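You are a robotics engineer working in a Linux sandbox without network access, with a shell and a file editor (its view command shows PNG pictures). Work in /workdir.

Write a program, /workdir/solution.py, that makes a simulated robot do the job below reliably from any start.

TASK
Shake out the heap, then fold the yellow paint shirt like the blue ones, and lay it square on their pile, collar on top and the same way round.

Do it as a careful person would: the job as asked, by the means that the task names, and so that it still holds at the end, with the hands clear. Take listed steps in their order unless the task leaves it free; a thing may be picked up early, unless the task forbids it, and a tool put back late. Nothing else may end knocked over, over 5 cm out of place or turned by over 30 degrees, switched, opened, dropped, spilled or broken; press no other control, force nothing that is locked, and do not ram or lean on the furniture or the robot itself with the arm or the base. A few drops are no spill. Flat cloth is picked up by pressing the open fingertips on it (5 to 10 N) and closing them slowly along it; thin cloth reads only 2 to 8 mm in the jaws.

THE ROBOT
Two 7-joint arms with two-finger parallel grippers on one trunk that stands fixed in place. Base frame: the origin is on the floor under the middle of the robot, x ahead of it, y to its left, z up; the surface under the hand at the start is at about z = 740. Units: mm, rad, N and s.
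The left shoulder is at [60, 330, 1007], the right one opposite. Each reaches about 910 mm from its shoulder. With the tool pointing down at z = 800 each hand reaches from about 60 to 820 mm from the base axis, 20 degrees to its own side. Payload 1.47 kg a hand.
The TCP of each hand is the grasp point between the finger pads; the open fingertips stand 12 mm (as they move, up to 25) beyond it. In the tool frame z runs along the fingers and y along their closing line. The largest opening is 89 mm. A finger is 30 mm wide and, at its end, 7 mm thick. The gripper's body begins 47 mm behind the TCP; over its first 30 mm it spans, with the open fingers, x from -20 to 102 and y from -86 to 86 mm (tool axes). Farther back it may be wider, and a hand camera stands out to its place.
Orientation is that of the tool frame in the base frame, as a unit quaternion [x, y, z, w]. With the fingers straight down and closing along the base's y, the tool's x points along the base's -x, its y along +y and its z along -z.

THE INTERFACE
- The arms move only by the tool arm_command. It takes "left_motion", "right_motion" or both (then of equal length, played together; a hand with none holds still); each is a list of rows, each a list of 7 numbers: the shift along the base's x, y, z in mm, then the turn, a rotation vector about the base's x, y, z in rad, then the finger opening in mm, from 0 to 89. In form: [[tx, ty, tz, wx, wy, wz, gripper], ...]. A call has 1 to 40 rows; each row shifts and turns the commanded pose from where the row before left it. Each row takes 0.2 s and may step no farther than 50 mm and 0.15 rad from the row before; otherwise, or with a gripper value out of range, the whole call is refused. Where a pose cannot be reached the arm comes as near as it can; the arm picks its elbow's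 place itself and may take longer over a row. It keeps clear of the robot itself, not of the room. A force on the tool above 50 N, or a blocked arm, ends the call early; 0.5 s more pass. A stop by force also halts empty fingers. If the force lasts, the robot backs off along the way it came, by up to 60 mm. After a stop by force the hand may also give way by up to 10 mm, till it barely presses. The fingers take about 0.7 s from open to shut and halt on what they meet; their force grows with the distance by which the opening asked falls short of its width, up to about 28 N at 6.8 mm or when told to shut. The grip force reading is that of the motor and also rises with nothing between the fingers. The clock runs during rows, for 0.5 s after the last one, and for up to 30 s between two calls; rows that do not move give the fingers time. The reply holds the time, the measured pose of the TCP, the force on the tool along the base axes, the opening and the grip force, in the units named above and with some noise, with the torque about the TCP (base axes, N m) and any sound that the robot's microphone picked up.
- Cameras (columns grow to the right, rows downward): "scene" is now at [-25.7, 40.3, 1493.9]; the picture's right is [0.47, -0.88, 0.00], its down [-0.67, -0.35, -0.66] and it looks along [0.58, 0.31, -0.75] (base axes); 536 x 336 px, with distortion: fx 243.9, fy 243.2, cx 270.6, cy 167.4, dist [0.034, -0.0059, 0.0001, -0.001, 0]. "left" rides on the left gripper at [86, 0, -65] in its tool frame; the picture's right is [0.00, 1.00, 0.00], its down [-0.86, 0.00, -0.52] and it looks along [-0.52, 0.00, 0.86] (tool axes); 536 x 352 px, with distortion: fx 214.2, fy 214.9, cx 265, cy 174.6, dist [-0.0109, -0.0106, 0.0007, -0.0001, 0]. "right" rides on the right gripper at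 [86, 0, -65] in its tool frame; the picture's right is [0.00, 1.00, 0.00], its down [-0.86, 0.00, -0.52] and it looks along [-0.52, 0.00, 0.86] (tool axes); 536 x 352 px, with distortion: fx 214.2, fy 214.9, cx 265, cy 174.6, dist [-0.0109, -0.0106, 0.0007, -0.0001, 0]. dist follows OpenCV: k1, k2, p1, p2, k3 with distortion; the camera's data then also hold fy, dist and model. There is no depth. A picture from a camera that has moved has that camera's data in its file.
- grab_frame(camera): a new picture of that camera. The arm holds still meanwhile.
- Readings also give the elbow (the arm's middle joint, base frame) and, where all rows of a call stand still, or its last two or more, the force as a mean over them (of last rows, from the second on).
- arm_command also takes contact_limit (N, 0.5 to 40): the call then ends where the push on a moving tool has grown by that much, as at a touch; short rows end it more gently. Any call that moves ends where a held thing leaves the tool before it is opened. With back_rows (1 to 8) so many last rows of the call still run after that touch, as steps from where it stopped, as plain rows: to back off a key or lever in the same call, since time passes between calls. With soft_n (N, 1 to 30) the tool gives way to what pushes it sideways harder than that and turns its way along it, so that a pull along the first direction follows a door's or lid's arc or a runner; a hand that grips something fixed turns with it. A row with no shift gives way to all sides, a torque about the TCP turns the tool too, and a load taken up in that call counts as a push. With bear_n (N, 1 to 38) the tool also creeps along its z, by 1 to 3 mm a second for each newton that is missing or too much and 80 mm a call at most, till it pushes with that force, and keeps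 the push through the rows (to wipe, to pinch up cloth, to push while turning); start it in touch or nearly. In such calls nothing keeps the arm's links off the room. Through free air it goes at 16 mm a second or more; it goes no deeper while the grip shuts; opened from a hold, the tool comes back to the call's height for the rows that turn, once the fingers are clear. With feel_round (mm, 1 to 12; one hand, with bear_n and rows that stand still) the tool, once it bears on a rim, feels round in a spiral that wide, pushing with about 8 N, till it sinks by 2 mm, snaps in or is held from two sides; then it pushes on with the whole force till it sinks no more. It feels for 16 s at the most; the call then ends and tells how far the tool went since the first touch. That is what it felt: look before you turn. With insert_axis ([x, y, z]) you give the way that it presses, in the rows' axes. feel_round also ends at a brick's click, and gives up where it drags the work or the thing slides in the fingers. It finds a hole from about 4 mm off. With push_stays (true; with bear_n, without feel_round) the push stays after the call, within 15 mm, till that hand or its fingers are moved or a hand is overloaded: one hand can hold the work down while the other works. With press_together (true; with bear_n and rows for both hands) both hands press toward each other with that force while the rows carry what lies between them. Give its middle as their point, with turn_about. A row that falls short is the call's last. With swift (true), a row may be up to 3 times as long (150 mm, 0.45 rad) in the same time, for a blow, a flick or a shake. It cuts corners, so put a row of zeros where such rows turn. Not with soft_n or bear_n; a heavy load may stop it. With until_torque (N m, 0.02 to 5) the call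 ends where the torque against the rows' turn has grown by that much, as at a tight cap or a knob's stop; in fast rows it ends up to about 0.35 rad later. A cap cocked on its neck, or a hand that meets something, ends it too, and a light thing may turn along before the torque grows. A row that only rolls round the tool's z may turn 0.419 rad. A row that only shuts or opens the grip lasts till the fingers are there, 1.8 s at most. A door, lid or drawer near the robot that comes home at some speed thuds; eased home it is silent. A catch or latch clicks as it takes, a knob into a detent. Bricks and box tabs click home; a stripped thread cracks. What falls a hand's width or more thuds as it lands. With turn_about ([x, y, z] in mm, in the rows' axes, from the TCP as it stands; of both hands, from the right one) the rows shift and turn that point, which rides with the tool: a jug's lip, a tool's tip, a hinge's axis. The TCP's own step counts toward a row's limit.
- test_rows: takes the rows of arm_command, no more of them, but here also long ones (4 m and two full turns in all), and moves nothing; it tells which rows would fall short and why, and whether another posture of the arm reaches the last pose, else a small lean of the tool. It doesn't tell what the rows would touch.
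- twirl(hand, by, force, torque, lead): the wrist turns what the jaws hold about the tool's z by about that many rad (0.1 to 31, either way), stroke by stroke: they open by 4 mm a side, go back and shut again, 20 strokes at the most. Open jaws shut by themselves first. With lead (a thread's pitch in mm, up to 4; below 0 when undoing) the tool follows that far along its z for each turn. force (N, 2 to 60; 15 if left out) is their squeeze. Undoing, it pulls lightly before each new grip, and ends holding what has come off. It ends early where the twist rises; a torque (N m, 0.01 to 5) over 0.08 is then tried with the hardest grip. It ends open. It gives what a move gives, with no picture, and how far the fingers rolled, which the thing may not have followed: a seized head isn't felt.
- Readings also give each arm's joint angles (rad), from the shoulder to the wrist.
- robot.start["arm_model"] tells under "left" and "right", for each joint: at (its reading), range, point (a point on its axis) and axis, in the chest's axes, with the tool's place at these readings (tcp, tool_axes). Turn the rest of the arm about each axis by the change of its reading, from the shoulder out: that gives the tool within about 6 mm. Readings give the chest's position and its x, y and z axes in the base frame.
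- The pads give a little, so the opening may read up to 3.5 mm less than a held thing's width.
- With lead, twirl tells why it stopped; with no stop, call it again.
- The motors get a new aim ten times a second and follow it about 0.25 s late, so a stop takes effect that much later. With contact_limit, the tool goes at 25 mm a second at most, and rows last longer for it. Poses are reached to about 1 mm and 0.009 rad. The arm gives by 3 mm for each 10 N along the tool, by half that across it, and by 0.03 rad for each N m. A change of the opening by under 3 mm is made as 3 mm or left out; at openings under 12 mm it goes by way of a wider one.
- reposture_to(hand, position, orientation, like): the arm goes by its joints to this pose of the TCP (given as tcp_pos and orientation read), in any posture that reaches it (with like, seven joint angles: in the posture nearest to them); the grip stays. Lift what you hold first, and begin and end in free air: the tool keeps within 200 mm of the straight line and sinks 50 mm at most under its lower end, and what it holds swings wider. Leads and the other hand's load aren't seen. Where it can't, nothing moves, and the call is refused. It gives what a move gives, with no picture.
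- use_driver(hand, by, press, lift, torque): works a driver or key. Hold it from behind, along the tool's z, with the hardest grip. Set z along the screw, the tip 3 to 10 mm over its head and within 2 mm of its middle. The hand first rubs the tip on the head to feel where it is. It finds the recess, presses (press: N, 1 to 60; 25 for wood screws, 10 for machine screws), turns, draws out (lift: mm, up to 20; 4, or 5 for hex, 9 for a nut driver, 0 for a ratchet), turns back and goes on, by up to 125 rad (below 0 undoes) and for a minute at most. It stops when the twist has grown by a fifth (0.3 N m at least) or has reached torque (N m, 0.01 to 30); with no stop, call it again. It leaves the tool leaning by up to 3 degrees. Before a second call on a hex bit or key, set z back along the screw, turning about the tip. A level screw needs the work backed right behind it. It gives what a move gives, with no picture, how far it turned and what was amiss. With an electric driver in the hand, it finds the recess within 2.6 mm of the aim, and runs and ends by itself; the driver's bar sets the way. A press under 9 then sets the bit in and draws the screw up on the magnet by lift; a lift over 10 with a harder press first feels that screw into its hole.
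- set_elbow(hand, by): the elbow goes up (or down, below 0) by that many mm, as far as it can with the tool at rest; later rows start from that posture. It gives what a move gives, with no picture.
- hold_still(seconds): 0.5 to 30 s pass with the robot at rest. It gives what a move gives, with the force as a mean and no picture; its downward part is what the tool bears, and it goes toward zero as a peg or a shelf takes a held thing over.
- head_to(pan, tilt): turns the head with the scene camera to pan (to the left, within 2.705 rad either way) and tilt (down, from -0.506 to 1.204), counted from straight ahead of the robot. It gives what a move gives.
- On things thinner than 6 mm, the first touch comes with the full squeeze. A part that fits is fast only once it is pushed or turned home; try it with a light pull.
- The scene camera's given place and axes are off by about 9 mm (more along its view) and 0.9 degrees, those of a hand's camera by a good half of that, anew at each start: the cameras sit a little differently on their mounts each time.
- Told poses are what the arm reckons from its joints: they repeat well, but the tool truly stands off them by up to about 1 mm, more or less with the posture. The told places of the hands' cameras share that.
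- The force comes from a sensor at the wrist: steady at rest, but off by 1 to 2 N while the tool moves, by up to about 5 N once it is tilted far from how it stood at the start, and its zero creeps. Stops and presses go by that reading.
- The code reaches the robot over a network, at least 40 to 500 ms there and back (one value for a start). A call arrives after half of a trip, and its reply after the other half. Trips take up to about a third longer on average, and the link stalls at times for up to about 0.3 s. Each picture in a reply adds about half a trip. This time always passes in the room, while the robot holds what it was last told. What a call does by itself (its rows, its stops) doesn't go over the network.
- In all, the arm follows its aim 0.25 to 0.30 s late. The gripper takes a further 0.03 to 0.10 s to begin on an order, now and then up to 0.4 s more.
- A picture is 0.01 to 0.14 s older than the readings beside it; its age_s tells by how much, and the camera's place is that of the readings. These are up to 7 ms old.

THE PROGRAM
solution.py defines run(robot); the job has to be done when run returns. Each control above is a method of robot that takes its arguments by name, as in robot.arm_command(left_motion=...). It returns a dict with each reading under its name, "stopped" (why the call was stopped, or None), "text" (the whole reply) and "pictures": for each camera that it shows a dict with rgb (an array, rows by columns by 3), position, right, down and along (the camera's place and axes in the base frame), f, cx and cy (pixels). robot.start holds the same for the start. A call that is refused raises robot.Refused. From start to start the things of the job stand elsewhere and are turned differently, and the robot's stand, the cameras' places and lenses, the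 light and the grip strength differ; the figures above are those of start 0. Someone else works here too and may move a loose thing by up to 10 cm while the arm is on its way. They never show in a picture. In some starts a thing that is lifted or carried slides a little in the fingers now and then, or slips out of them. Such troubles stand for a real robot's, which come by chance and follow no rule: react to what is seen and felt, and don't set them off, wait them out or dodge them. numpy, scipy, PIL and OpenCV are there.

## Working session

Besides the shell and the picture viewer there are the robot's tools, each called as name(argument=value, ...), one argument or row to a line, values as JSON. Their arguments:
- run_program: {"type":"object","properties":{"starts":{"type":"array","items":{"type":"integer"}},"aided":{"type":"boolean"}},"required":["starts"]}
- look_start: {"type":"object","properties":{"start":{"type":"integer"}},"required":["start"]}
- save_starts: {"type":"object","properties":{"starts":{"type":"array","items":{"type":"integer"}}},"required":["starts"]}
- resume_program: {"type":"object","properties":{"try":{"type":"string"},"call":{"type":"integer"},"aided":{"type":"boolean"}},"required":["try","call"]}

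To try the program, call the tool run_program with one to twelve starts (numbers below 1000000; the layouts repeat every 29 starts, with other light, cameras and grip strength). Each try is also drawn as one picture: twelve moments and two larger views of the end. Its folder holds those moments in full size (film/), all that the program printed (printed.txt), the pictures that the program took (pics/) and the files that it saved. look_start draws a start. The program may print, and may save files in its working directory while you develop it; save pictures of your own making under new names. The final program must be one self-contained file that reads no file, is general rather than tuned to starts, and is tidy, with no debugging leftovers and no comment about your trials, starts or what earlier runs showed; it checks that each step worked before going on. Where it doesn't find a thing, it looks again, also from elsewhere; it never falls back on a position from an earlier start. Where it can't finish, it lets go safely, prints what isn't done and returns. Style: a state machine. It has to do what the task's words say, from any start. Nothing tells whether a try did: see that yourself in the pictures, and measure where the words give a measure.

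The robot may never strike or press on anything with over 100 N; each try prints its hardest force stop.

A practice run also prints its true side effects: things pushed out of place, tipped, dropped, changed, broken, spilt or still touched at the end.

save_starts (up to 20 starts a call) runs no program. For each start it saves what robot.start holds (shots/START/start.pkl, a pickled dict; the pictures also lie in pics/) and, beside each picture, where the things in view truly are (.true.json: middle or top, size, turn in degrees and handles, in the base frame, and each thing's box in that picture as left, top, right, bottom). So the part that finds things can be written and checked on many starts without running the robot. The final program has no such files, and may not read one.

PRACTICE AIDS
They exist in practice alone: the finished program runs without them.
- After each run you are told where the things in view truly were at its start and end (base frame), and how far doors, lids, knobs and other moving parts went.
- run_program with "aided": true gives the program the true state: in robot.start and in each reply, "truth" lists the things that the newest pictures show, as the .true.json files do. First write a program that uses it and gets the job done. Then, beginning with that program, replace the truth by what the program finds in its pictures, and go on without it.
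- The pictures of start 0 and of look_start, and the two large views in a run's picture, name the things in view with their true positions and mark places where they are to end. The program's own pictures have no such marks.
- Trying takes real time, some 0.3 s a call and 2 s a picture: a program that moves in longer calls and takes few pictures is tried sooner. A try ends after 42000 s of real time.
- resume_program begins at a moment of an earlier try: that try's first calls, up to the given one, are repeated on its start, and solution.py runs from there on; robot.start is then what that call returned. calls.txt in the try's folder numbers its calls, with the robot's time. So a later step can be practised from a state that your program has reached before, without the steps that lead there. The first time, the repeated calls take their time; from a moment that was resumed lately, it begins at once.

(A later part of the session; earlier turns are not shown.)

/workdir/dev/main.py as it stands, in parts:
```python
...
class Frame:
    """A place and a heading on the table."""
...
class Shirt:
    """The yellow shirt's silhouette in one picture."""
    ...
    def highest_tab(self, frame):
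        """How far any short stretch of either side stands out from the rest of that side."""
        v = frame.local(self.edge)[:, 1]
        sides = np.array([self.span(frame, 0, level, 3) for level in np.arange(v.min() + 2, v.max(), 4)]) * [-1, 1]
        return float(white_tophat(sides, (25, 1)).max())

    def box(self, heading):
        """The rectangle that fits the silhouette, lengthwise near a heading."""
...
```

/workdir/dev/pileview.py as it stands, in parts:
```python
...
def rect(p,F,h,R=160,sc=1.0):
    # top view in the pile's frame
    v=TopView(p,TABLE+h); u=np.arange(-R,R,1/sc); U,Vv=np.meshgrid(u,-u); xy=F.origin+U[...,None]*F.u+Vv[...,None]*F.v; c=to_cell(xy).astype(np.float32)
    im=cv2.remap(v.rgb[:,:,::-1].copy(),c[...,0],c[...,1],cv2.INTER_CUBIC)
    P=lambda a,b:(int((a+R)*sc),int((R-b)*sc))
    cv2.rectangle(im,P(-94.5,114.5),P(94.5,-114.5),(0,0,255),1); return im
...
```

```bash
cd /workdir && sed -n 745,1228p solution.py
```

```text
        at = [(side * (line[hand] + (reach[hand] - line[hand]) * np.cos(share * np.pi) + 10 * share),
               8 + 0.85 * (reach[hand] - line[hand]) * np.sin(share * np.pi) + loft * share)
              for hand, loft in ((RIGHT, 10), (LEFT, 15))]
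        stations.append((*pair(*at), 42))
    return stations


# ---------------------------------------------------------------- the job

MOST_LIFTS, MOST_SETBACKS = 44, 16
EDGE_LIMIT, BULGE_LIMIT = 25.0, 15.0  # how far a neat fold may differ from the pile, and stick out
LAID_HEADING = rad(88)  # from hem to collar, as the shirt lies for folding
PARCEL = FOLDED - 12  # folded cloth widens and lengthens a little as it is carried
HALF_STRIP = PARCEL[0] / 2
NEAR_FOLD = HALF_STRIP + 5.5  # from the shirt's middle to the first fold


class Job:
    """A state machine: each state checks what it finds, does one step and returns the next state.

    survey -> shake_out -> assess <-> lay_by_ends / lay_by_side, till the shirt lies flat, face down and with its
    near side folded in -> fold_far_side -> fold_in_half -> stack -> inspect. An untidy result is shaken out again.
    """

    def __init__(self, robot):
        self.robot, self.arms = robot, Arms(robot)
        self.mount_error = np.zeros(6)
        self.table = self.picture = self.shirt = self.frame = self.laid_line = self.grasps = self.grip = self.resume = None
        self.lays, self.setbacks, self.lifts, self.extra_depth = [], [], 0, 0
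        self.print_seen_at = None  # the count of lifts when the laid shirt last showed its print

    def run(self):
        state = self.survey
        while state:
            try:
                state = state()
            except Interrupted as reason:
                print(f"{state.__name__} broke off: {str(reason)[:90]}")
                state = self.after_setback(state, reason)

    def after_setback(self, state, reason):
        """Choose the way out of a state that broke off, and where to take the job up again."""
        if state == self.give_up:
            return None
        self.setbacks.append(state)
        self.extra_depth = (self.extra_depth + 5) % 15
        if len(self.setbacks) > MOST_SETBACKS:
            return self.give_up
        if state not in (self.back_off, self.recover):
            repeatable = state in (self.fold_in_half, self.stack, self.inspect) and self.setbacks[-3:] != [state] * 3
            self.resume = state if repeatable or state == self.survey else self.assess
        return self.back_off if isinstance(reason, FellShort) and state != self.back_off else self.recover

    # -- looking

    def parking(self, y=-170.0):
        return self.arms.pose[RIGHT].to([370, y], 270, spin=rad(50), opening=GAPE)

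    def look(self, xy, height):
        """Let go, park the right hand and take a picture from above a point with the left one."""
        eye = self.arms.pose[LEFT].to(np.asarray(xy) - [50, 0], height, spin=0, opening=89, lean=[rad(18), 0])
        station = (eye, self.parking(min(-170, xy[1] - 250)), 120)
        self.arms.move(*self.arms.letting_go(), station, station)
        self.arms.raise_elbows()
        return remounted(self.robot.grab_frame(camera=LEFT)["pictures"][LEFT], self.mount_error)

    def look_at_shirt(self, xy, height, level):
        """Find the shirt as it lies at a level above the table; look from elsewhere too if it is not in view."""
        elsewhere = (self.table.spot(260, 220), 500), (self.table.pile.origin + 60, 480), (self.table.spot(260, 370), 500)
        for place, up in ((xy, height), *elsewhere):
            self.picture = self.look(place, up)
            self.shirt = Shirt(self.picture, TABLE + level)
            if self.shirt.found:
                return self.shirt
        raise Interrupted("the shirt is not in view")

    def survey(self):
        """Find the table's edge, the pile and the heap, and learn how the camera sits."""
        for xy in ([510, 300], [440, 150], [560, 50], [400, 400]):
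            picture = self.look(xy, 500)
            if not self.table:
                front = find_front_edge(picture)
                if front is None:
                    continue
                self.table = Table(front)
                self.mount_error = find_mount_error([self.robot.start["pictures"][LEFT], picture], front)
                picture = remounted(picture, self.mount_error)
            self.table.update(picture)
            if self.table.pile:
                self.shirt = Shirt(picture)
                return self.shake_out if self.shirt.found else self.assess
        print("Not done: nothing was folded, since the pile or the table's edge was not found.")
        return None

    def assess(self):
        """Look at the shirt on the table and choose how to go on."""
        former_area = self.shirt.area if self.shirt.found else 0
        shirt = self.look_at_shirt(self.table.spot(260, 220), 500, 5)
        self.table.update(self.picture)
        laid = self.lays[-1:] == [self.lay_by_side]
        self.frame, score, misfit = shirt.fit_pattern(LAID_HEADING if laid else None)
        in_place = laid and shirt.area > 70000 and abs(self.frame.heading - LAID_HEADING) < rad(30)
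        flat, face_down = self.lies_flat(misfit), self.lies_face_down(in_place)
        if flat and face_down and self.table.has_room_for(hem_pair(self.frame, (-HALF_STRIP, HALF_STRIP), HEM_GRIP[1])):
            return self.fold_far_side
        if self.lifts >= MOST_LIFTS:
            return self.give_up
        if not self.lifts:
            return self.shake_out
        if self.lays.count(self.lay_by_side) >= (6 if face_down else 8):  # pleats that last so long do not fall out
            shirt.corners.sort(key=self.from_sleeve)
            return self.shake_out
        self.grasps = (in_place and self.choose_far_side(face_down)
                       or score > 0.26 and shirt.area > 54000 and self.choose_side())
        return self.lay_by_side if self.grasps else self.open_further(score, former_area)

    def from_sleeve(self, corner):
        return min(length(corner.place - self.frame.place(SLEEVE_TIP * [side, 1])) for side in (1, -1))

    def open_further(self, score, former_area):
        """Choose the next hold on a shirt that shows no whole side within reach."""
        shirt = self.shirt
        no_gain = self.lays[-2:] == [self.lay_by_ends] * 2 and shirt.area < 1.1 * former_area
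        sleeves = [corner for corner in shirt.corners if self.from_sleeve(corner) < 90]
        self.grasps = ((score > 0.4 or shirt.area > 90000) and self.choose_ends(sleeves)
                       or self.lays[-1:] == [self.lay_by_ends] and self.choose_neighbours()
                       or not no_gain and self.choose_ends(shirt.corners[:7]))
        if self.grasps and self.lays.count(self.lay_by_ends) < 5:
            return self.lay_by_ends
        if score > 0.35:
            shirt.corners.sort(key=self.from_sleeve)
        elif not self.lays:  # what hung lowest in the last shake is a true corner, and lies nearest to the pile
            shirt.corners.sort(key=lambda corner: corner.place[1])
        return self.shake_out

    def lies_face_down(self, in_place):
        """The folded side may hide the print, so the lays since it last showed count too: each turns the shirt over."""
        print_shows = area(self.shirt.ink) > 30
        if not in_place or print_shows:
            self.print_seen_at = self.lifts if in_place else None
        return not print_shows and (self.print_seen_at is None or (self.lifts - self.print_seen_at) % 2 == 1)

    def lies_flat(self, misfit):
        """Whether the near side is folded in, and the hem, far side, far sleeve and collar lie as in the pattern.

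        The sleeve's very tip may be turned under, since it ends inside the folded shirt.
        """
        u, v = RIM.T
        parts = (u > -70) & (v < 5), (u > 100) & (v < 225), (u > 150) & (u < 195) & (v >= 225), (u > -60) & (v > 375)
        shares = [(misfit[part] < 20).mean() for part in parts]
        near = np.array([-self.shirt.span(self.frame, 0, level)[0] for level in (40, 130, 220, 300, 360)])
        corner_cut = ((HEM_CORNER - self.frame.local(self.shirt.edge)) @ unit(rad(-45))).min()
        return (min(shares) > 0.7 and corner_cut < 20 and abs(self.frame.heading - LAID_HEADING) < rad(20)
                and np.abs(near - NEAR_FOLD).max() < 24 and abs(near.mean() - NEAR_FOLD) < 14 and np.ptp(near) < 32)

    # -- choosing where to take hold

    def usable(self, grasps):
        return all(map(self.table.has_room, grasps)) and hands_clear(*[grasp.pose for grasp in grasps])

    def side_grasps(self, side, hem, sleeve, grip):
        """Pinches for the right hand beside a hem corner and for the left at a point on the sleeve, if both have room.

        Grip tells where that point lies in the pattern.
        """
        frame, self.grip = self.frame, grip
        at = {LEFT: sleeve, RIGHT: hem + axes(frame.heading) @ ((HEM_GRIP - HEM_CORNER) * [side, 1])}
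        turn, ways = wrap(rad(80) - frame.heading), ((16, -side * frame.u), (22, None), (36, None))
        tilts = {LEFT: 0, RIGHT: 15 if abs(frame.heading) < rad(45) else 0}  # clear of the left forearm
        choices = [[plan_grasp(hand, self.shirt.nearest_inside(at[hand], depth + self.extra_depth),
                               frame.heading, inward, turn, tilts[hand]) for depth, inward in ways] for hand in HANDS]
        return next(filter(self.usable, product(*choices)), None)

    def grasps_by_tip(self, side, hem, tip):
        sleeve = tip + axes(self.frame.heading) @ ((SLEEVE_GRIP - SLEEVE_TIP) * [side, 1])
        return self.side_grasps(side, hem, sleeve, SLEEVE_GRIP)

    def choose_far_side(self, face_down):
        """Held by its tip, a sleeve is drawn straight; held at the shoulder, the body hangs without pleats."""
        hem, tip = self.shirt.far_corners(self.frame)
        shoulder = None if face_down else self.shirt.far_shoulder(self.frame, hem)
        return (shoulder is not None and self.side_grasps(1, hem, shoulder - 18 * self.frame.v, SHOULDER_GRIP)
                or self.grasps_by_tip(1, hem, tip))

    def choose_side(self):
        """The sleeve and the hem corner of whichever side lies most like the pattern."""
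        shirt, frame, choices = self.shirt, self.frame, []
        for side in (1, -1):
            hem, tip = frame.place(HEM_CORNER * [side, 1]), frame.place(SLEEVE_TIP * [side, 1])
            hem_seen, tip_seen = shirt.nearest_edge(hem), shirt.nearest_edge(tip)
            hem_off, tip_off = length(hem_seen - hem), length(tip_seen - tip)
            hem_seen = next((c.place for c in shirt.corners if length(c.place - hem) < hem_off + 25), hem_seen)
            ends = [c for c in shirt.corners if length(c.place - tip) < 90 and side * frame.local(c.place)[0] > 180]
            if tip_off > 22 and ends:
                end = max(ends, key=lambda c: side * frame.local(c.place)[0])
                tip_seen, tip_off = end.inside(30) + 30 * side * frame.u, min(tip_off, 45)
            grasps = hem_off <= 120 and tip_off <= 50 and self.grasps_by_tip(side, hem_seen, tip_seen)
            if grasps:
                choices.append((hem_off + 2 * tip_off + 60 * (side < 0), grasps))
        return min(choices, key=lambda choice: choice[0])[1] if choices else None

    def choose_corner(self, hand, corner, turn=0.0, least_tilt=0):
        return self.table.first_with_room(
            plan_grasp(hand, corner.inside(depth + self.extra_depth), heading_of(corner.inward), None, turn, least_tilt)
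            for depth in (22, 38))

    def best_pair(self, pairs):
        """Pinches on the best of some pairs of corners, each given with a merit; sharp corners count for more."""
        choices = []
        for left, right, merit in pairs:
            turn = wrap(rad(75) - heading_of(left.place - right.place))
            grasps = [self.choose_corner(LEFT, left, turn), self.choose_corner(RIGHT, right, turn, 15 * (turn > rad(45)))]
            if self.usable(grasps):
                choices.append((merit - 300 * (left.bluntness + right.bluntness) - 30 * abs(turn), grasps))
        return max(choices, key=lambda choice: choice[0])[1] if choices else None

    def choose_ends(self, corners):
        """The two corners that lie farthest apart."""
        pairs = [(left, right, length(left.place - right.place)) for left in corners for right in corners]
        return self.best_pair(pair for pair in pairs if pair[2] > 380)

    def choose_neighbours(self):
        """Laid by opposite corners, the shirt lies doubled: keep the right hand's corner, and take one that hung down."""
        hung = {corner: self.laid_line.local(corner.place)[0] for corner in self.shirt.corners}
        kept = [corner for corner in hung if length(corner.place - self.laid_line.origin) < 70]
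        return self.best_pair((left, right, 0.3 * hung[left]) for left in hung for right in kept
                              if hung[left] > 130 and left.bluntness < 0.38)

    # -- opening the shirt

    def shake_out(self):
        """Take the shirt by a corner that lies on the free table, unless it is folded: that corner has all layers."""
        folded = self.lifts and cdist(self.shirt.edge, self.shirt.edge).max() < 330
        for corner in [] if folded else self.shirt.corners:
            grasp = self.choose_corner(LEFT, corner)
            if grasp:
                self.arms.pinch(grasp)
                return self.shake
        return self.pick_up

    def pick_up(self):
        """Take the shirt by its top layer wherever it lies, such as on the pile."""
        front = self.table.front
        place = np.clip(points(self.shirt.mask).mean(0), [front + 100, -150], [front + 450, 700])
        shirt = self.look_at_shirt(place, 420, PILE_HEIGHT)
        spot = shirt.nearest_inside(shirt.edge[np.argmax(shirt.edge.sum(1))], 45)
        grasp = spot[0] > front + 20 and plan_grasp(LEFT, spot, bearing(LEFT, spot))
        if not grasp:
            return self.give_up
        self.arms.pinch(grasp, feel=True)
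        return self.shake

    def shake(self):
        """Lift the shirt with the left hand, shake it and draw it out along the table."""
        self.lifts, self.lays = self.lifts + 1, []
        hand = self.arms.pose[LEFT]
        tail = self.table.spot(130, 5)
        head = tail + 450 * unit(min(rad(75), self.table.steepest(tail, 450, 125)))
        high = hand.to(tail + [40, 20], 595, spin=rad(10), lean=[rad(40), 0])
        self.arms.move((hand.shifted(z=np.clip(300 - hand.height, 0, 120)), 120), *shaking([high], 2))
        self.arms.require_hold(LEFT)
        self.arms.move((high.to(tail, 480, lean=[rad(25), 0]), 65), (high.to((tail + head) / 2, 245), 65),
                       (high.to(head, 22), 65))
        return self.assess

    def hold_up(self, pair, span, slack):
        """Lift the cloth with both hands and draw it taut between them; gives the span."""
        lifted, high = raised([self.arms.pose[hand] for hand in HANDS], 110), pair(span)
        stations = [(*lifted, 110)]
        for share in (0.25, 0.5, 0.75):
            left, right = (a.toward(b, share) for a, b in zip(lifted, high))
            apart = left.tip - right.tip
            widen = max(min(span, 300) / length(apart) - 1, 0)
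            stations.append((left.shifted(*apart * widen), right, 110))
        self.arms.move(*stations, (*high, 110), (*high, 110))
        self.arms.require_hold(*HANDS)
        self.arms.move((*pair(span + slack), 6), contact_limit=2)
        self.arms.require_hold(*HANDS)
        return self.arms.line_of_hands()[1] - 8

    def lay_by_ends(self):
        """Stretch the shirt between two corners, shake it and draw it down toward the robot."""
        self.arms.pinch(*self.grasps)
        self.lifts, self.lays = self.lifts + 1, self.lays + [self.lay_by_ends]
        held, (line, span) = dict(self.arms.pose), self.arms.line_of_hands()
        end = self.table.spot(np.clip(350 - self.table.front, 40, 60), 0)
        end += np.array([-15, 25]) * (self.lays.count(self.lay_by_ends) % 2 == 0)  # a second lay goes elsewhere
        heading = min(rad(np.arange(78, 61, -2)),  # so that the right hand can reach the far hem afterwards
                      key=lambda a: max(length(Frame(end, a).place(285, 125) - SHOULDER[RIGHT][:2]), 800))

        def pair(right, height, span, rise=0.0):
            """Both hands, a span apart; a rise lifts them, and takes the left one higher and farther out."""
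            left = Frame(right, heading).place(0.7 * rise, np.sqrt(max(span ** 2 - 0.85 * rise ** 2, 150 ** 2)))
            return [held[hand].to(xy, height + share * rise, held[hand].spin + heading - line)
                    for hand, xy, share in ((LEFT, left, 1.05), (RIGHT, right, 0.45))]

        def start_for(end, way):
            return end + min(265, far_limit(end[1] - 50) - end[0]) * unit(way)

        start, rise = start_for(end, heading - np.pi / 2), 0
        span = self.hold_up(lambda d: pair(start - [50, 0] + min(240 - d / 2, 45) * unit(heading), 350, d),
                            span - 10, max(40, 540 - span))
        if span < 380:  # held by a short edge, it hangs lower and spreads wider than the hands
            end, heading, rise = np.array([end[0], self.table.spread_from + 90]), rad(90), 155
            start = start_for(end, rad(-20))
        heading = min(heading, self.table.steepest(end, span, 60))
        self.laid_line = Frame(end, heading)
        self.arms.move(*shaking(pair(start, 350, span, rise), 1), (*pair(start, 300, span, rise), 60),
                       (*pair(0.4 * start + 0.6 * end, 135, span, rise / 3), 55), (*pair(end, 18, span), 50))
        return self.assess

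    def lay_by_side(self):
        """Hang the shirt by one side, lay it flat toward the robot and fold the held side in."""
        self.arms.pinch(*self.grasps)
        self.lifts, self.lays = self.lifts + 1, self.lays + [self.lay_by_side]
        held, (_, span) = dict(self.arms.pose), self.arms.line_of_hands()
        goal = Frame([max(self.table.front + 135, 385), self.table.fold_from + 12], LAID_HEADING)

        def pair(right, left, span):
            """Each hand by its u and its height, a span apart."""
            across, up = np.subtract(left, right)
            along = np.sqrt(max(span ** 2 - across ** 2 - up ** 2, 100 ** 2))
            turn = goal.heading - self.frame.heading - (np.arctan2(across, along) if right[0] > -50 else 0)
            return [held[LEFT].to(goal.place(left[0], HEM_GRIP[1] + along), left[1], held[LEFT].spin + turn),
                    held[RIGHT].to(goal.place(right[0], HEM_GRIP[1]), right[1], held[RIGHT].spin + turn)]

        lead = self.grip[0] - HEM_GRIP[0]  # so much more cloth hangs from the left hand
        flat_span, far = length(self.grip - HEM_GRIP), min(far_limit(goal.origin[1] + HEM_GRIP[1]) - goal.origin[0], 235)
        span, rise = max(span - 10, flat_span - 25), 0.9 * lead
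        sag = 5 if self.grip is SHOULDER_GRIP else 30  # a slack top edge spreads the lower one
        top = self.grip[0] + SLEEVE_TIP[0] + 40
        span = self.hold_up(lambda d: pair((far - 20, top - rise), (far + 60, top), d), span, max(30, flat_span + 45 - span))
        high, low = (pair((far, up - rise), (far + out, up), span - sag) for out, up in ((115, top), (105, top - 45)))
        down = np.array([(far - 25, 275), (45, 205), (-55, 118), (-111, 42)])
        leads = lead * np.array([(-0.15, 0.66), (-0.45, 0.62), (-0.56, 0.68), (-0.72, 0.59)])
        self.arms.move(*shaking(high, 1), (*high, 100), (*low, 50),
                       *[(*pair(right, left, span - share * sag), 55)
                         for right, left, share in zip(down, down + leads, (1, 0.7, 0.3, 0))])
        self.arms.require_hold(*HANDS)
        reach, line = {LEFT: self.grip[0], RIGHT: HEM_GRIP[0]}, {LEFT: NEAR_FOLD + 0.15 * lead, RIGHT: NEAR_FOLD - 9}
        self.arms.move(*flap_stations(lambda right, left: pair(right, left, span - 8), -1, reach, line)[1:])
        self.extra_depth = 0
        return self.assess

    # -- folding

    def fold_far_side(self):
        """Fold the far side in, making up for half of what the near side is off."""
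        frame, shirt = self.frame, self.shirt
        hem = np.array([shirt.span(frame, 0, 25)[1], shirt.span(frame, 1, 110)[0]])
        tip = frame.local(shirt.nearest_edge(frame.place(SLEEVE_TIP)))
        grip = {RIGHT: hem + HEM_GRIP - HEM_CORNER + self.extra_depth * np.array([-0.6, 0.6]),
                LEFT: tip + SLEEVE_GRIP - SLEEVE_TIP - [0.6 * self.extra_depth, 0]}
        grasps = [plan_grasp(hand, frame.place(grip[hand]), frame.heading, -frame.u) for hand in HANDS]
        if not self.usable(grasps):
            self.grasps = self.choose_side()
            return self.lay_by_side if self.grasps else self.start_over
        self.arms.pinch(*grasps)
        held = dict(self.arms.pose)

        def pair(right, left):
            return [held[h].to(frame.place(u, grip[h][1]), height) for h, (u, height) in ((LEFT, left), (RIGHT, right))]

        line = {hand: HALF_STRIP + (HALF_STRIP + shirt.span(frame, 0, level)[0]) / 2 + allowance
                for hand, level, allowance in ((LEFT, 330, 7), (RIGHT, 30, -15))}
        self.arms.move(*flap_stations(pair, 1, {hand: grip[hand][0] for hand in HANDS}, line))
        return self.fold_in_half

    def fold_in_half(self):
        """Draw the strip toward the pile by its hem, and lay the hem over onto the collar half."""
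        shirt = self.look_at_shirt(self.frame.place(0, 210), 380, 10)
        box = shirt.box(self.frame.heading)
        if abs(box.width - 2 * HALF_STRIP) > 19 or not 395 < box.length < 440 or box.bulge > 28 or box.fill < 0.92:
            print(f"The strip is untidy: {box.width:.0f} x {box.length:.0f} mm, {box.bulge:.0f} mm sticking out.")
            return self.start_over
        frame = self.frame = box.frame
        across, grip, fold = frame.heading - np.pi / 2, 24 + self.extra_depth / 2, NECK_POINT[1] - 5 - PARCEL[1]
        pair = hem_pair(frame, shirt.span(frame, 0, grip), grip)
        if not self.table.has_room_for(pair):
            return self.start_over
        self.arms.pinch(*pair.grasps)
        fold_at = self.table.fold_from - frame.origin[1]
        radius = fold - 5 - grip
        start = fold_at - 5 - radius
        drawing = (15, 45), (-25, 75), (start + 6, 75)
        stations = [(*pair.at(frame.place(0, v), across, height), 40) for v, height in drawing]
        stations += [(*pair.at(frame.place(-2 * t, start + radius * (1 - np.cos(t))), across,
                               8 + 0.88 * radius * np.sin(t) + 8 * t, rad(22) * np.sin(t)), 46)
                     for t in rad(np.arange(45, 181, 15))]
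        self.arms.move(*stations)
        self.frame = Frame(frame.place(0, fold_at), frame.heading)
        return self.stack

    def stack(self):
        """Lift the folded shirt by the corners of its fold and lay it on the pile, which turns it face up."""
        shirt = self.look_at_shirt(self.frame.place(40, 20), 420, 14)
        pile = self.table.pile = find_pile(self.picture) or self.table.pile
        box = shirt.box(self.frame.heading)
        if (np.abs([box.width, box.length] - PARCEL) > [20, 24]).any() or box.bulge > 18 or box.fill < 0.88:
            print(f"The folded shirt is untidy: {box.width:.0f} x {box.length:.0f} mm, {box.bulge:.0f} mm sticking out.")
            return self.start_over
        frame = self.frame = box.frame
        across, goal = frame.heading - np.pi / 2, pile.heading + np.pi / 2
        grip = np.mean([shirt.span(frame, 1, u)[0] for u in (-70, 70)]) + 26 + self.extra_depth / 2
        sides = shirt.span(frame, 0, grip)
        pair = Pair(frame.place(np.mean(sides), grip), across, max(np.ptp(sides) / 2 - 22, 58), frame.v, 52, rad(5))
        if not self.table.has_room_for(pair):
            return self.start_over
        self.arms.pinch(*pair.grasps)
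        lifted = frame.place(0, grip + 50)
        midway = (lifted + pile.origin + [0, 200]) / 2
        self.arms.move((*pair.at(frame.place(0, grip + 10), across, 60), 40), (*pair.at(lifted, across, 155, rad(22)), 40),
                       (*pair.at(midway, (across + goal) / 2, PILE_HEIGHT + 250, rad(15)), 40))
        self.arms.require_hold(*HANDS)
        path = [(125, 250)] * 6 + [(118, 205), (80, 165), (14, 110), (-64, 48), (-96, 19)]  # the swing dies down first
        shift = 7 - (box.length - PARCEL[1]) / 2
        self.arms.move(*[(*pair.at(pile.place(0, v + shift), goal, PILE_HEIGHT + height), 35) for v, height in path])
        return self.inspect

    def inspect(self):
        """Measure the shirt on the pile."""
        pile = self.table.pile
        shirt = self.look_at_shirt(pile.origin, 380, PILE_HEIGHT + 12)
        box, outline = shirt.box(pile.heading), pile.local(shirt.edge)
        edges_off = np.abs(np.r_[outline.min(0) + FOLDED / 2, outline.max(0) - FOLDED / 2]).max()
        askew = abs(np.degrees(box.frame.heading - pile.heading))
        sticking_out = max(box.bulge, shirt.highest_tab(pile)) + 3  # seen from above, the lower layers look smaller
        blue_showing = area(morph(shirt.view.blue & ~shirt.mask, cv2.MORPH_OPEN, 8))
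        face_up = area(shirt.ink) > 3000 and abs(box.frame.local(points(hull_of(shirt.ink)).mean(0))[0]) < 18
        print(f"On the pile: {box.width:.0f} x {box.length:.0f} mm, edges within {edges_off:.0f} mm, "
              f"{sticking_out:.0f} mm sticking out.")
        share = 0.82 if self.lifts <= MOST_LIFTS - 12 else 1  # keep well within the limits while another go is possible
        square = max(*np.abs([box.width, box.length] - FOLDED), edges_off) < share * EDGE_LIMIT and askew < 6
        neat = sticking_out < BULGE_LIMIT and box.fill > 0.89
        if square and neat and face_up and blue_showing < 3500:
            print("Done.")
            return None
        return self.start_over

    # -- when a step fails

    def start_over(self):
        return self.shake_out if self.lifts <= MOST_LIFTS - 4 else self.give_up

    def set_down(self):
        """Clear the other hand away from cloth that still hangs from one, and draw it out on the free table."""
        left, right = self.arms.pose[LEFT], self.arms.pose[RIGHT]

        def clear(hand, sideways, away):
            opened = hand.shifted(opening=GAPE)
            self.arms.move((opened, 48), (opened, 48), (opened.shifted(y=sideways, z=30), 70), (away, 100))

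        if self.arms.holds(LEFT) and left.height > 90:
            clear(right, -70, self.parking())
            self.shake()
        elif self.arms.holds(RIGHT) and right.height > 90:
            clear(left, 70, left.to(self.table.spot(260, 440), max(left.height, 300), opening=GAPE))
            start, end = self.table.spot(330, 20), self.table.spot(90, 50)
            start[0] = min(start[0], far_limit(start[1]))
            self.arms.move((right.shifted(z=max(300 - right.height, 0)), 70), (right.to(start, 400), 70),
                           (right.to(start, 260), 55), (right.to(end, 30), 55))

    def back_off(self):
        """Ease the hands up and apart, with the right wrist away from the left shoulder."""
        left, right = self.arms.pose[LEFT], self.arms.pose[RIGHT]
        tip = right.tip + [0, -12, 30]
        lean = least_lean(RIGHT, tip, right.lean * [0.7, 1], FULL_STRETCH, rad(90))
        self.arms.move((left.shifted(*20 * unit(self.arms.line_of_hands()[0]), 30),
                        Pose(RIGHT, tip, right.spin, right.opening, lean), 12), contact_limit=15)
        return self.recover

    def recover(self):
        self.set_down()
        return self.resume

    def give_up(self):
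        print("Not done: the yellow shirt does not lie neatly folded and square on the pile.")
        self.set_down()
        self.arms.move(*self.arms.letting_go())
        return None


def run(robot):
    Job(robot).run()
```

```bash
cd /workdir/dev && cat > v20.py <<'E'
import pickle,sys,numpy as np,cv2, main as S
from pileview import rect
R=pickle.load(open('r20.pkl','rb')); rows=[]
for i,c in enumerate(R):
    if c['kind']!='stacked': continue
    last = i+1==len(R) or R[i+1]['st']!=c['st']
    if last: continue
    P=S.Frame(*c['pile']); t=S.Shirt(c['pic'],S.TABLE+54); b=t.box(P.heading)
    im=rect(c['pic'],P,54,R=150,sc=.8); cv2.putText(im,f"{c['st']}:{c['k']} t{t.highest_tab(P):.0f} b{b.bulge:.0f}",(2,12),0,.45,(0,0,0)); rows.append(im)
    print(c['st'],c['k'],c['text'][:110])
n=6; rows+=[rows[0]*0]*(-len(rows)%n); cv2.imwrite('v.png',np.vstack([np.hstack(rows[i:i+n]) for i in range(0,len(rows),n)]))
E
python v20.py
```

```text
274 8 stacked 188 x 237 bulge 20 fill 0.94 edges [-20.   4.  14.  11.] askew 4 blue 0 ink 6176 True
274 17 stacked 174 x 233 bulge 6 fill 0.95 edges [ 9.  5. 13.  6.] askew 7 blue 0 ink 6284 True
274 26 stacked 181 x 236 bulge 11 fill 0.93 edges [-7. -4.  7.  7.] askew 4 blue 0 ink 5148 False
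274 50 stacked 178 x 239 bulge 12 fill 0.94 edges [-0. -6.  6. 10.] askew 3 blue 0 ink 6364 True
287 35 stacked 188 x 186 bulge 15 fill 0.88 edges [-292.  118. -268.  103.] askew 9 blue 23928 ink 0 False
287 50 stacked 185 x 225 bulge 13 fill 0.90 edges [-3. -9. 10. -6.] askew 2 blue 0 ink 6060 True
279 10 stacked 181 x 237 bulge 12 fill 0.95 edges [-7. -4.  2.  5.] askew 1 blue 0 ink 5996 True
279 20 stacked 205 x 239 bulge 9 fill 0.94 edges [-8. -3. 20.  8.] askew 1 blue 0 ink 5816 True
279 37 stacked 205 x 232 bulge 14 fill 0.94 edges [-28.   2.  10.   8.] askew 1 blue 0 ink 6112 True
288 8 stacked 183 x 202 bulge 8 fill 0.97 edges [ -3.  -8.   0. -23.] askew 3 blue 0 ink 4988 True
284 8 stacked 202 x 174 bulge 7 fill 0.97 edges [-322.   46. -280.   17.] askew 16 blue 25844 ink 0 False
284 28 stacked 169 x 220 bulge 12 fill 0.89 edges [13.  6. 14.  5.] askew 5 blue 0 ink 4572 True
262 10 stacked 187 x 237 bulge 15 fill 0.95 edges [-10.  -8.  11.   2.] askew 1 blue 0 ink 5936 True
283 8 stacked 194 x 223 bulge 7 fill 0.93 edges [-3.  3. 13. -2.] askew 2 blue 0 ink 6012 True
283 17 stacked 185 x 165 bulge 10 fill 0.97 edges [-331.   -5. -320.  -58.] askew 2 blue 24472 ink 0 False
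```

View /workdir/dev/v.png

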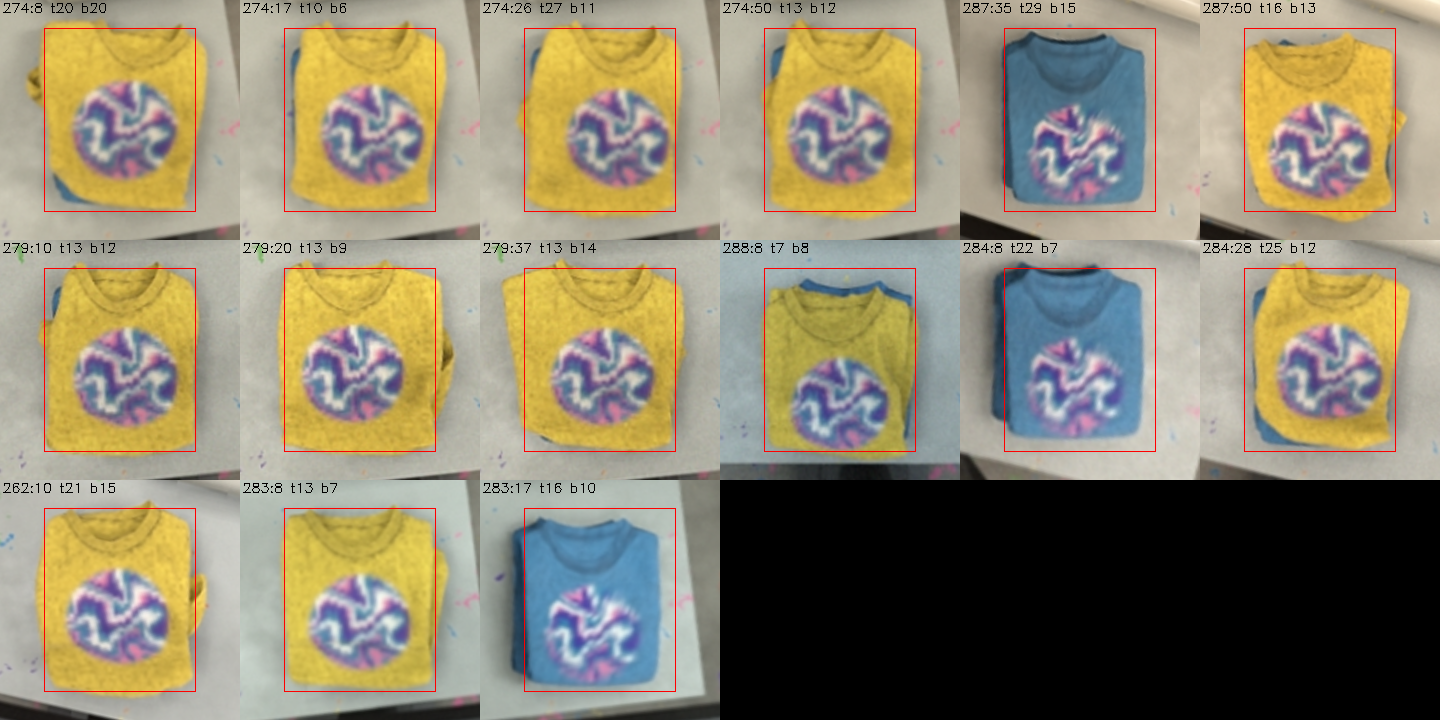

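```bash
cd /workdir/runs && for r in $(ls | cut -c1-3 | sort -u); do n=$(ls -d ${r}_start* 2>/dev/null | grep -v png | wc -l); mx=$(for d in $(ls -d ${r}_start*/ 2>/dev/null); do tail -1 $d/calls.txt 2>/dev/null | awk '{print $2}'; done | sort -n | tr '\n' ' '); t=$(stat -c %y $(ls -d ${r}_start*/ | head -1) | cut -c6-16); echo "$r n=$n at $t sim: $mx"; done; ls 020_start261; grep -ril "until\|16:50" --include=*.txt . 2>/dev/null | head
```

```text
002 n=1 at 12-29 13:05 sim: 
004 n=1 at 12-29 13:16 sim: 13.9 
005 n=4 at 12-29 13:48 sim: 50.2 57.4 57.7 84.0 
006 n=12 at 12-29 15:25 sim: 136.2 137.2 139.1 139.6 142.8 144.9 147.5 151.2 152.7 153.5 163.8 176.4 
007 n=12 at 12-29 17:09 sim: 128.1 135.3 135.3 138.2 138.9 140.7 145.8 146.4 148.6 162.5 163.4 169.9 
008 n=12 at 12-29 19:15 sim: 118.3 124.2 129.7 135.3 139.5 139.7 142.5 154.0 158.7 164.1 168.8 177.3 
009 n=12 at 12-29 21:29 sim: 136.3 136.8 142.3 160.3 203.0 209.2 210.7 213.4 214.4 217.1 220.1 220.3 
010 n=12 at 12-29 23:04 sim: 145.5 146.7 148.6 171.3 174.3 200.5 200.6 201.5 205.9 206.2 210.8 251.7 
011 n=12 at 12-30 01:13 sim: 140.7 140.7 155.3 164.9 189.3 214.6 215.9 217.2 218.2 219.5 236.7 275.8 
012 n=1 at 12-30 02:03 sim: 129.2 
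013 n=1 at 12-30 02:11 sim: 128.0 
014 n=1 at 12-30 02:28 sim: 158.7 
015 n=1 at 12-30 03:11 sim: 270.3 
016 n=12 at 12-30 08:18 sim: 154.4 155.0 157.5 161.5 163.4 166.1 367.0 702.9 736.1 945.7 945.8 960.5 
017 n=12 at 12-30 13:24 sim: 470.4 472.7 473.9 474.1 474.1 475.9 481.7 485.4 486.8 487.8 493.6 495.1 
018 n=12 at 12-30 16:35 sim: 302.0 306.5 346.2 349.2 351.8 354.5 361.2 364.5 365.6 365.8 369.1 416.5 
019 n=12 at 12-30 20:51 sim: 157.2 161.0 193.6 195.6 201.8 230.1 270.8 271.9 673.3 776.6 792.2 1148.8 
020 n=12 at 12-31 06:15 sim: 166.0 185.6 197.7 216.8 722.3 803.7 836.1 1110.9 1141.0 1228.6 1303.5 1335.7 
calls.txt
film
film.png
pics
printed.txt
solution.py
```

```bash
cd /workdir/runs && for s in 261 262 263 271 274 275 279 283 284 286 287 288; do echo "== $s $(tail -1 020_start$s/calls.txt | cut -c1-20) $(stat -c %y 020_start$s/calls.txt | cut -c6-16)"; cut -c1-130 020_start$s/printed.txt; done
```

```text
== 261 73 216.8 s grab_fram 01-01 00:00
On the pile: 187 x 227 mm, edges within 7 mm, 9 mm sticking out.
Done.
== 262 259 803.7 s grab_fra 01-01 00:00
On the pile: 187 x 237 mm, edges within 11 mm, 23 mm sticking out.
lay_by_ends broke off: a hand stayed 73 mm short of its place
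On the pile: 185 x 225 mm, edges within 7 mm, 9 mm sticking out.
Done.
== 263 64 197.7 s grab_fram 01-01 00:00
stack broke off: stopped in row 4 (left hand): the arm was blocked (arm near the other arm); the commanded 
On the pile: 185 x 222 mm, edges within 10 mm, 12 mm sticking out.
Done.
== 271 55 166.0 s grab_fram 01-01 00:00
On the pile: 172 x 209 mm, edges within 14 mm, 14 mm sticking out.
Done.
== 274 462 1335.7 s grab_fr 01-01 00:00
On the pile: 188 x 237 mm, edges within 20 mm, 23 mm sticking out.
On the pile: 174 x 233 mm, edges within 13 mm, 14 mm sticking out.
On the pile: 181 x 236 mm, edges within 7 mm, 30 mm sticking out.
On the pile: 178 x 239 mm, edges within 10 mm, 16 mm sticking out.
Not done: the yellow shirt does not lie neatly folded and square on the pile.
== 275 342 1141.0 s grab_fr 01-01 00:00
lay_by_ends broke off: the cloth is not in the right hand
lay_by_side broke off: the fingers met something above the table
lay_by_side broke off: a hand stayed 48 mm short of its place
lay_by_ends broke off: stopped in row 3 (right hand): the arm was blocked; the commanded pose is now the measured
recover broke off: a hand stayed 554 mm short of its place
recover broke off: a hand stayed 553 mm short of its place
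recover broke off: a hand stayed 552 mm short of its place
recover broke off: a hand stayed 551 mm short of its place
recover broke off: a hand stayed 533 mm short of its place
lay_by_side broke off: a hand stayed 48 mm short of its place
Not done: the yellow shirt does not lie neatly folded and square on the pile.
== 279 434 1228.6 s grab_fr 01-01 00:00
On the pile: 181 x 237 mm, edges within 7 mm, 16 mm sticking out.
On the pile: 205 x 239 mm, edges within 20 mm, 16 mm sticking out.
fold_in_half broke off: a hand stayed 50 mm short of its place
The strip is untidy: 155 x 462 mm, 49 mm sticking out.
On the pile: 205 x 232 mm, edges within 28 mm, 17 mm sticking out.
On the pile: 192 x 228 mm, edges within 13 mm, 11 mm sticking out.
Done.
== 283 253 722.3 s grab_fra 01-01 00:00
On the pile: 194 x 223 mm, edges within 13 mm, 15 mm sticking out.
stack broke off: stopped in row 5 (left hand): the arm was blocked (arm near the other arm); the commanded 
stack broke off: stopped in row 2 (left hand): the arm was blocked (arm near the other arm); the commanded 
stack broke off: stopped in row 2 (left hand): the arm was blocked (arm near the other arm); the commanded 
assess broke off: stopped in row 2 (left hand): the arm was blocked (arm near the other arm); the commanded 
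assess broke off: stopped in row 2 (left hand): the arm was blocked (arm near the other arm); the commanded 
lay_by_side broke off: the fingers met something above the table
On the pile: 174 x 218 mm, edges within 11 mm, 13 mm sticking out.
Done.
== 284 271 836.1 s grab_fra 01-01 00:00
stack broke off: stopped in row 4 (left hand): the arm was blocked (arm near the other arm); the commanded 
stack broke off: stopped in row 4 (left hand): the arm was blocked (arm near the other arm); the commanded 
stack broke off: stopped in row 2 (left hand): the arm was blocked (arm near the other arm); the commanded 
assess broke off: stopped in row 2 (left hand): the arm was blocked (arm near the other arm); the commanded 
On the pile: 169 x 220 mm, edges within 14 mm, 27 mm sticking out.
On the pile: 192 x 230 mm, edges within 7 mm, 11 mm sticking out.
Done.
== 286 64 185.6 s grab_fram 01-01 00:00
On the pile: 186 x 215 mm, edges within 10 mm, 10 mm sticking out.
Done.
== 287 432 1303.5 s grab_fr 01-01 00:00
lay_by_side broke off: the fingers met something above the table
lay_by_side broke off: a hand stayed 58 mm short of its place
assess broke off: a hand stayed 467 mm short of its place
assess broke off: a hand stayed 446 mm short of its place
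lay_by_ends broke off: the cloth is not in the right hand
stack broke off: the cloth is not in the left hand
On the pile: 185 x 227 mm, edges within 18 mm, 14 mm sticking out.
lay_by_ends broke off: a hand stayed 79 mm short of its place
On the pile: 185 x 225 mm, edges within 10 mm, 19 mm sticking out.
lay_by_ends broke off: the fingers met something above the table
Not done: the yellow shirt does not lie neatly folded and square on the pile.
== 288 352 1110.9 s grab_fr 01-01 00:00
On the pile: 183 x 202 mm, edges within 23 mm, 11 mm sticking out.
On the pile: 174 x 210 mm, edges within 23 mm, 7 mm sticking out.
Done.
```

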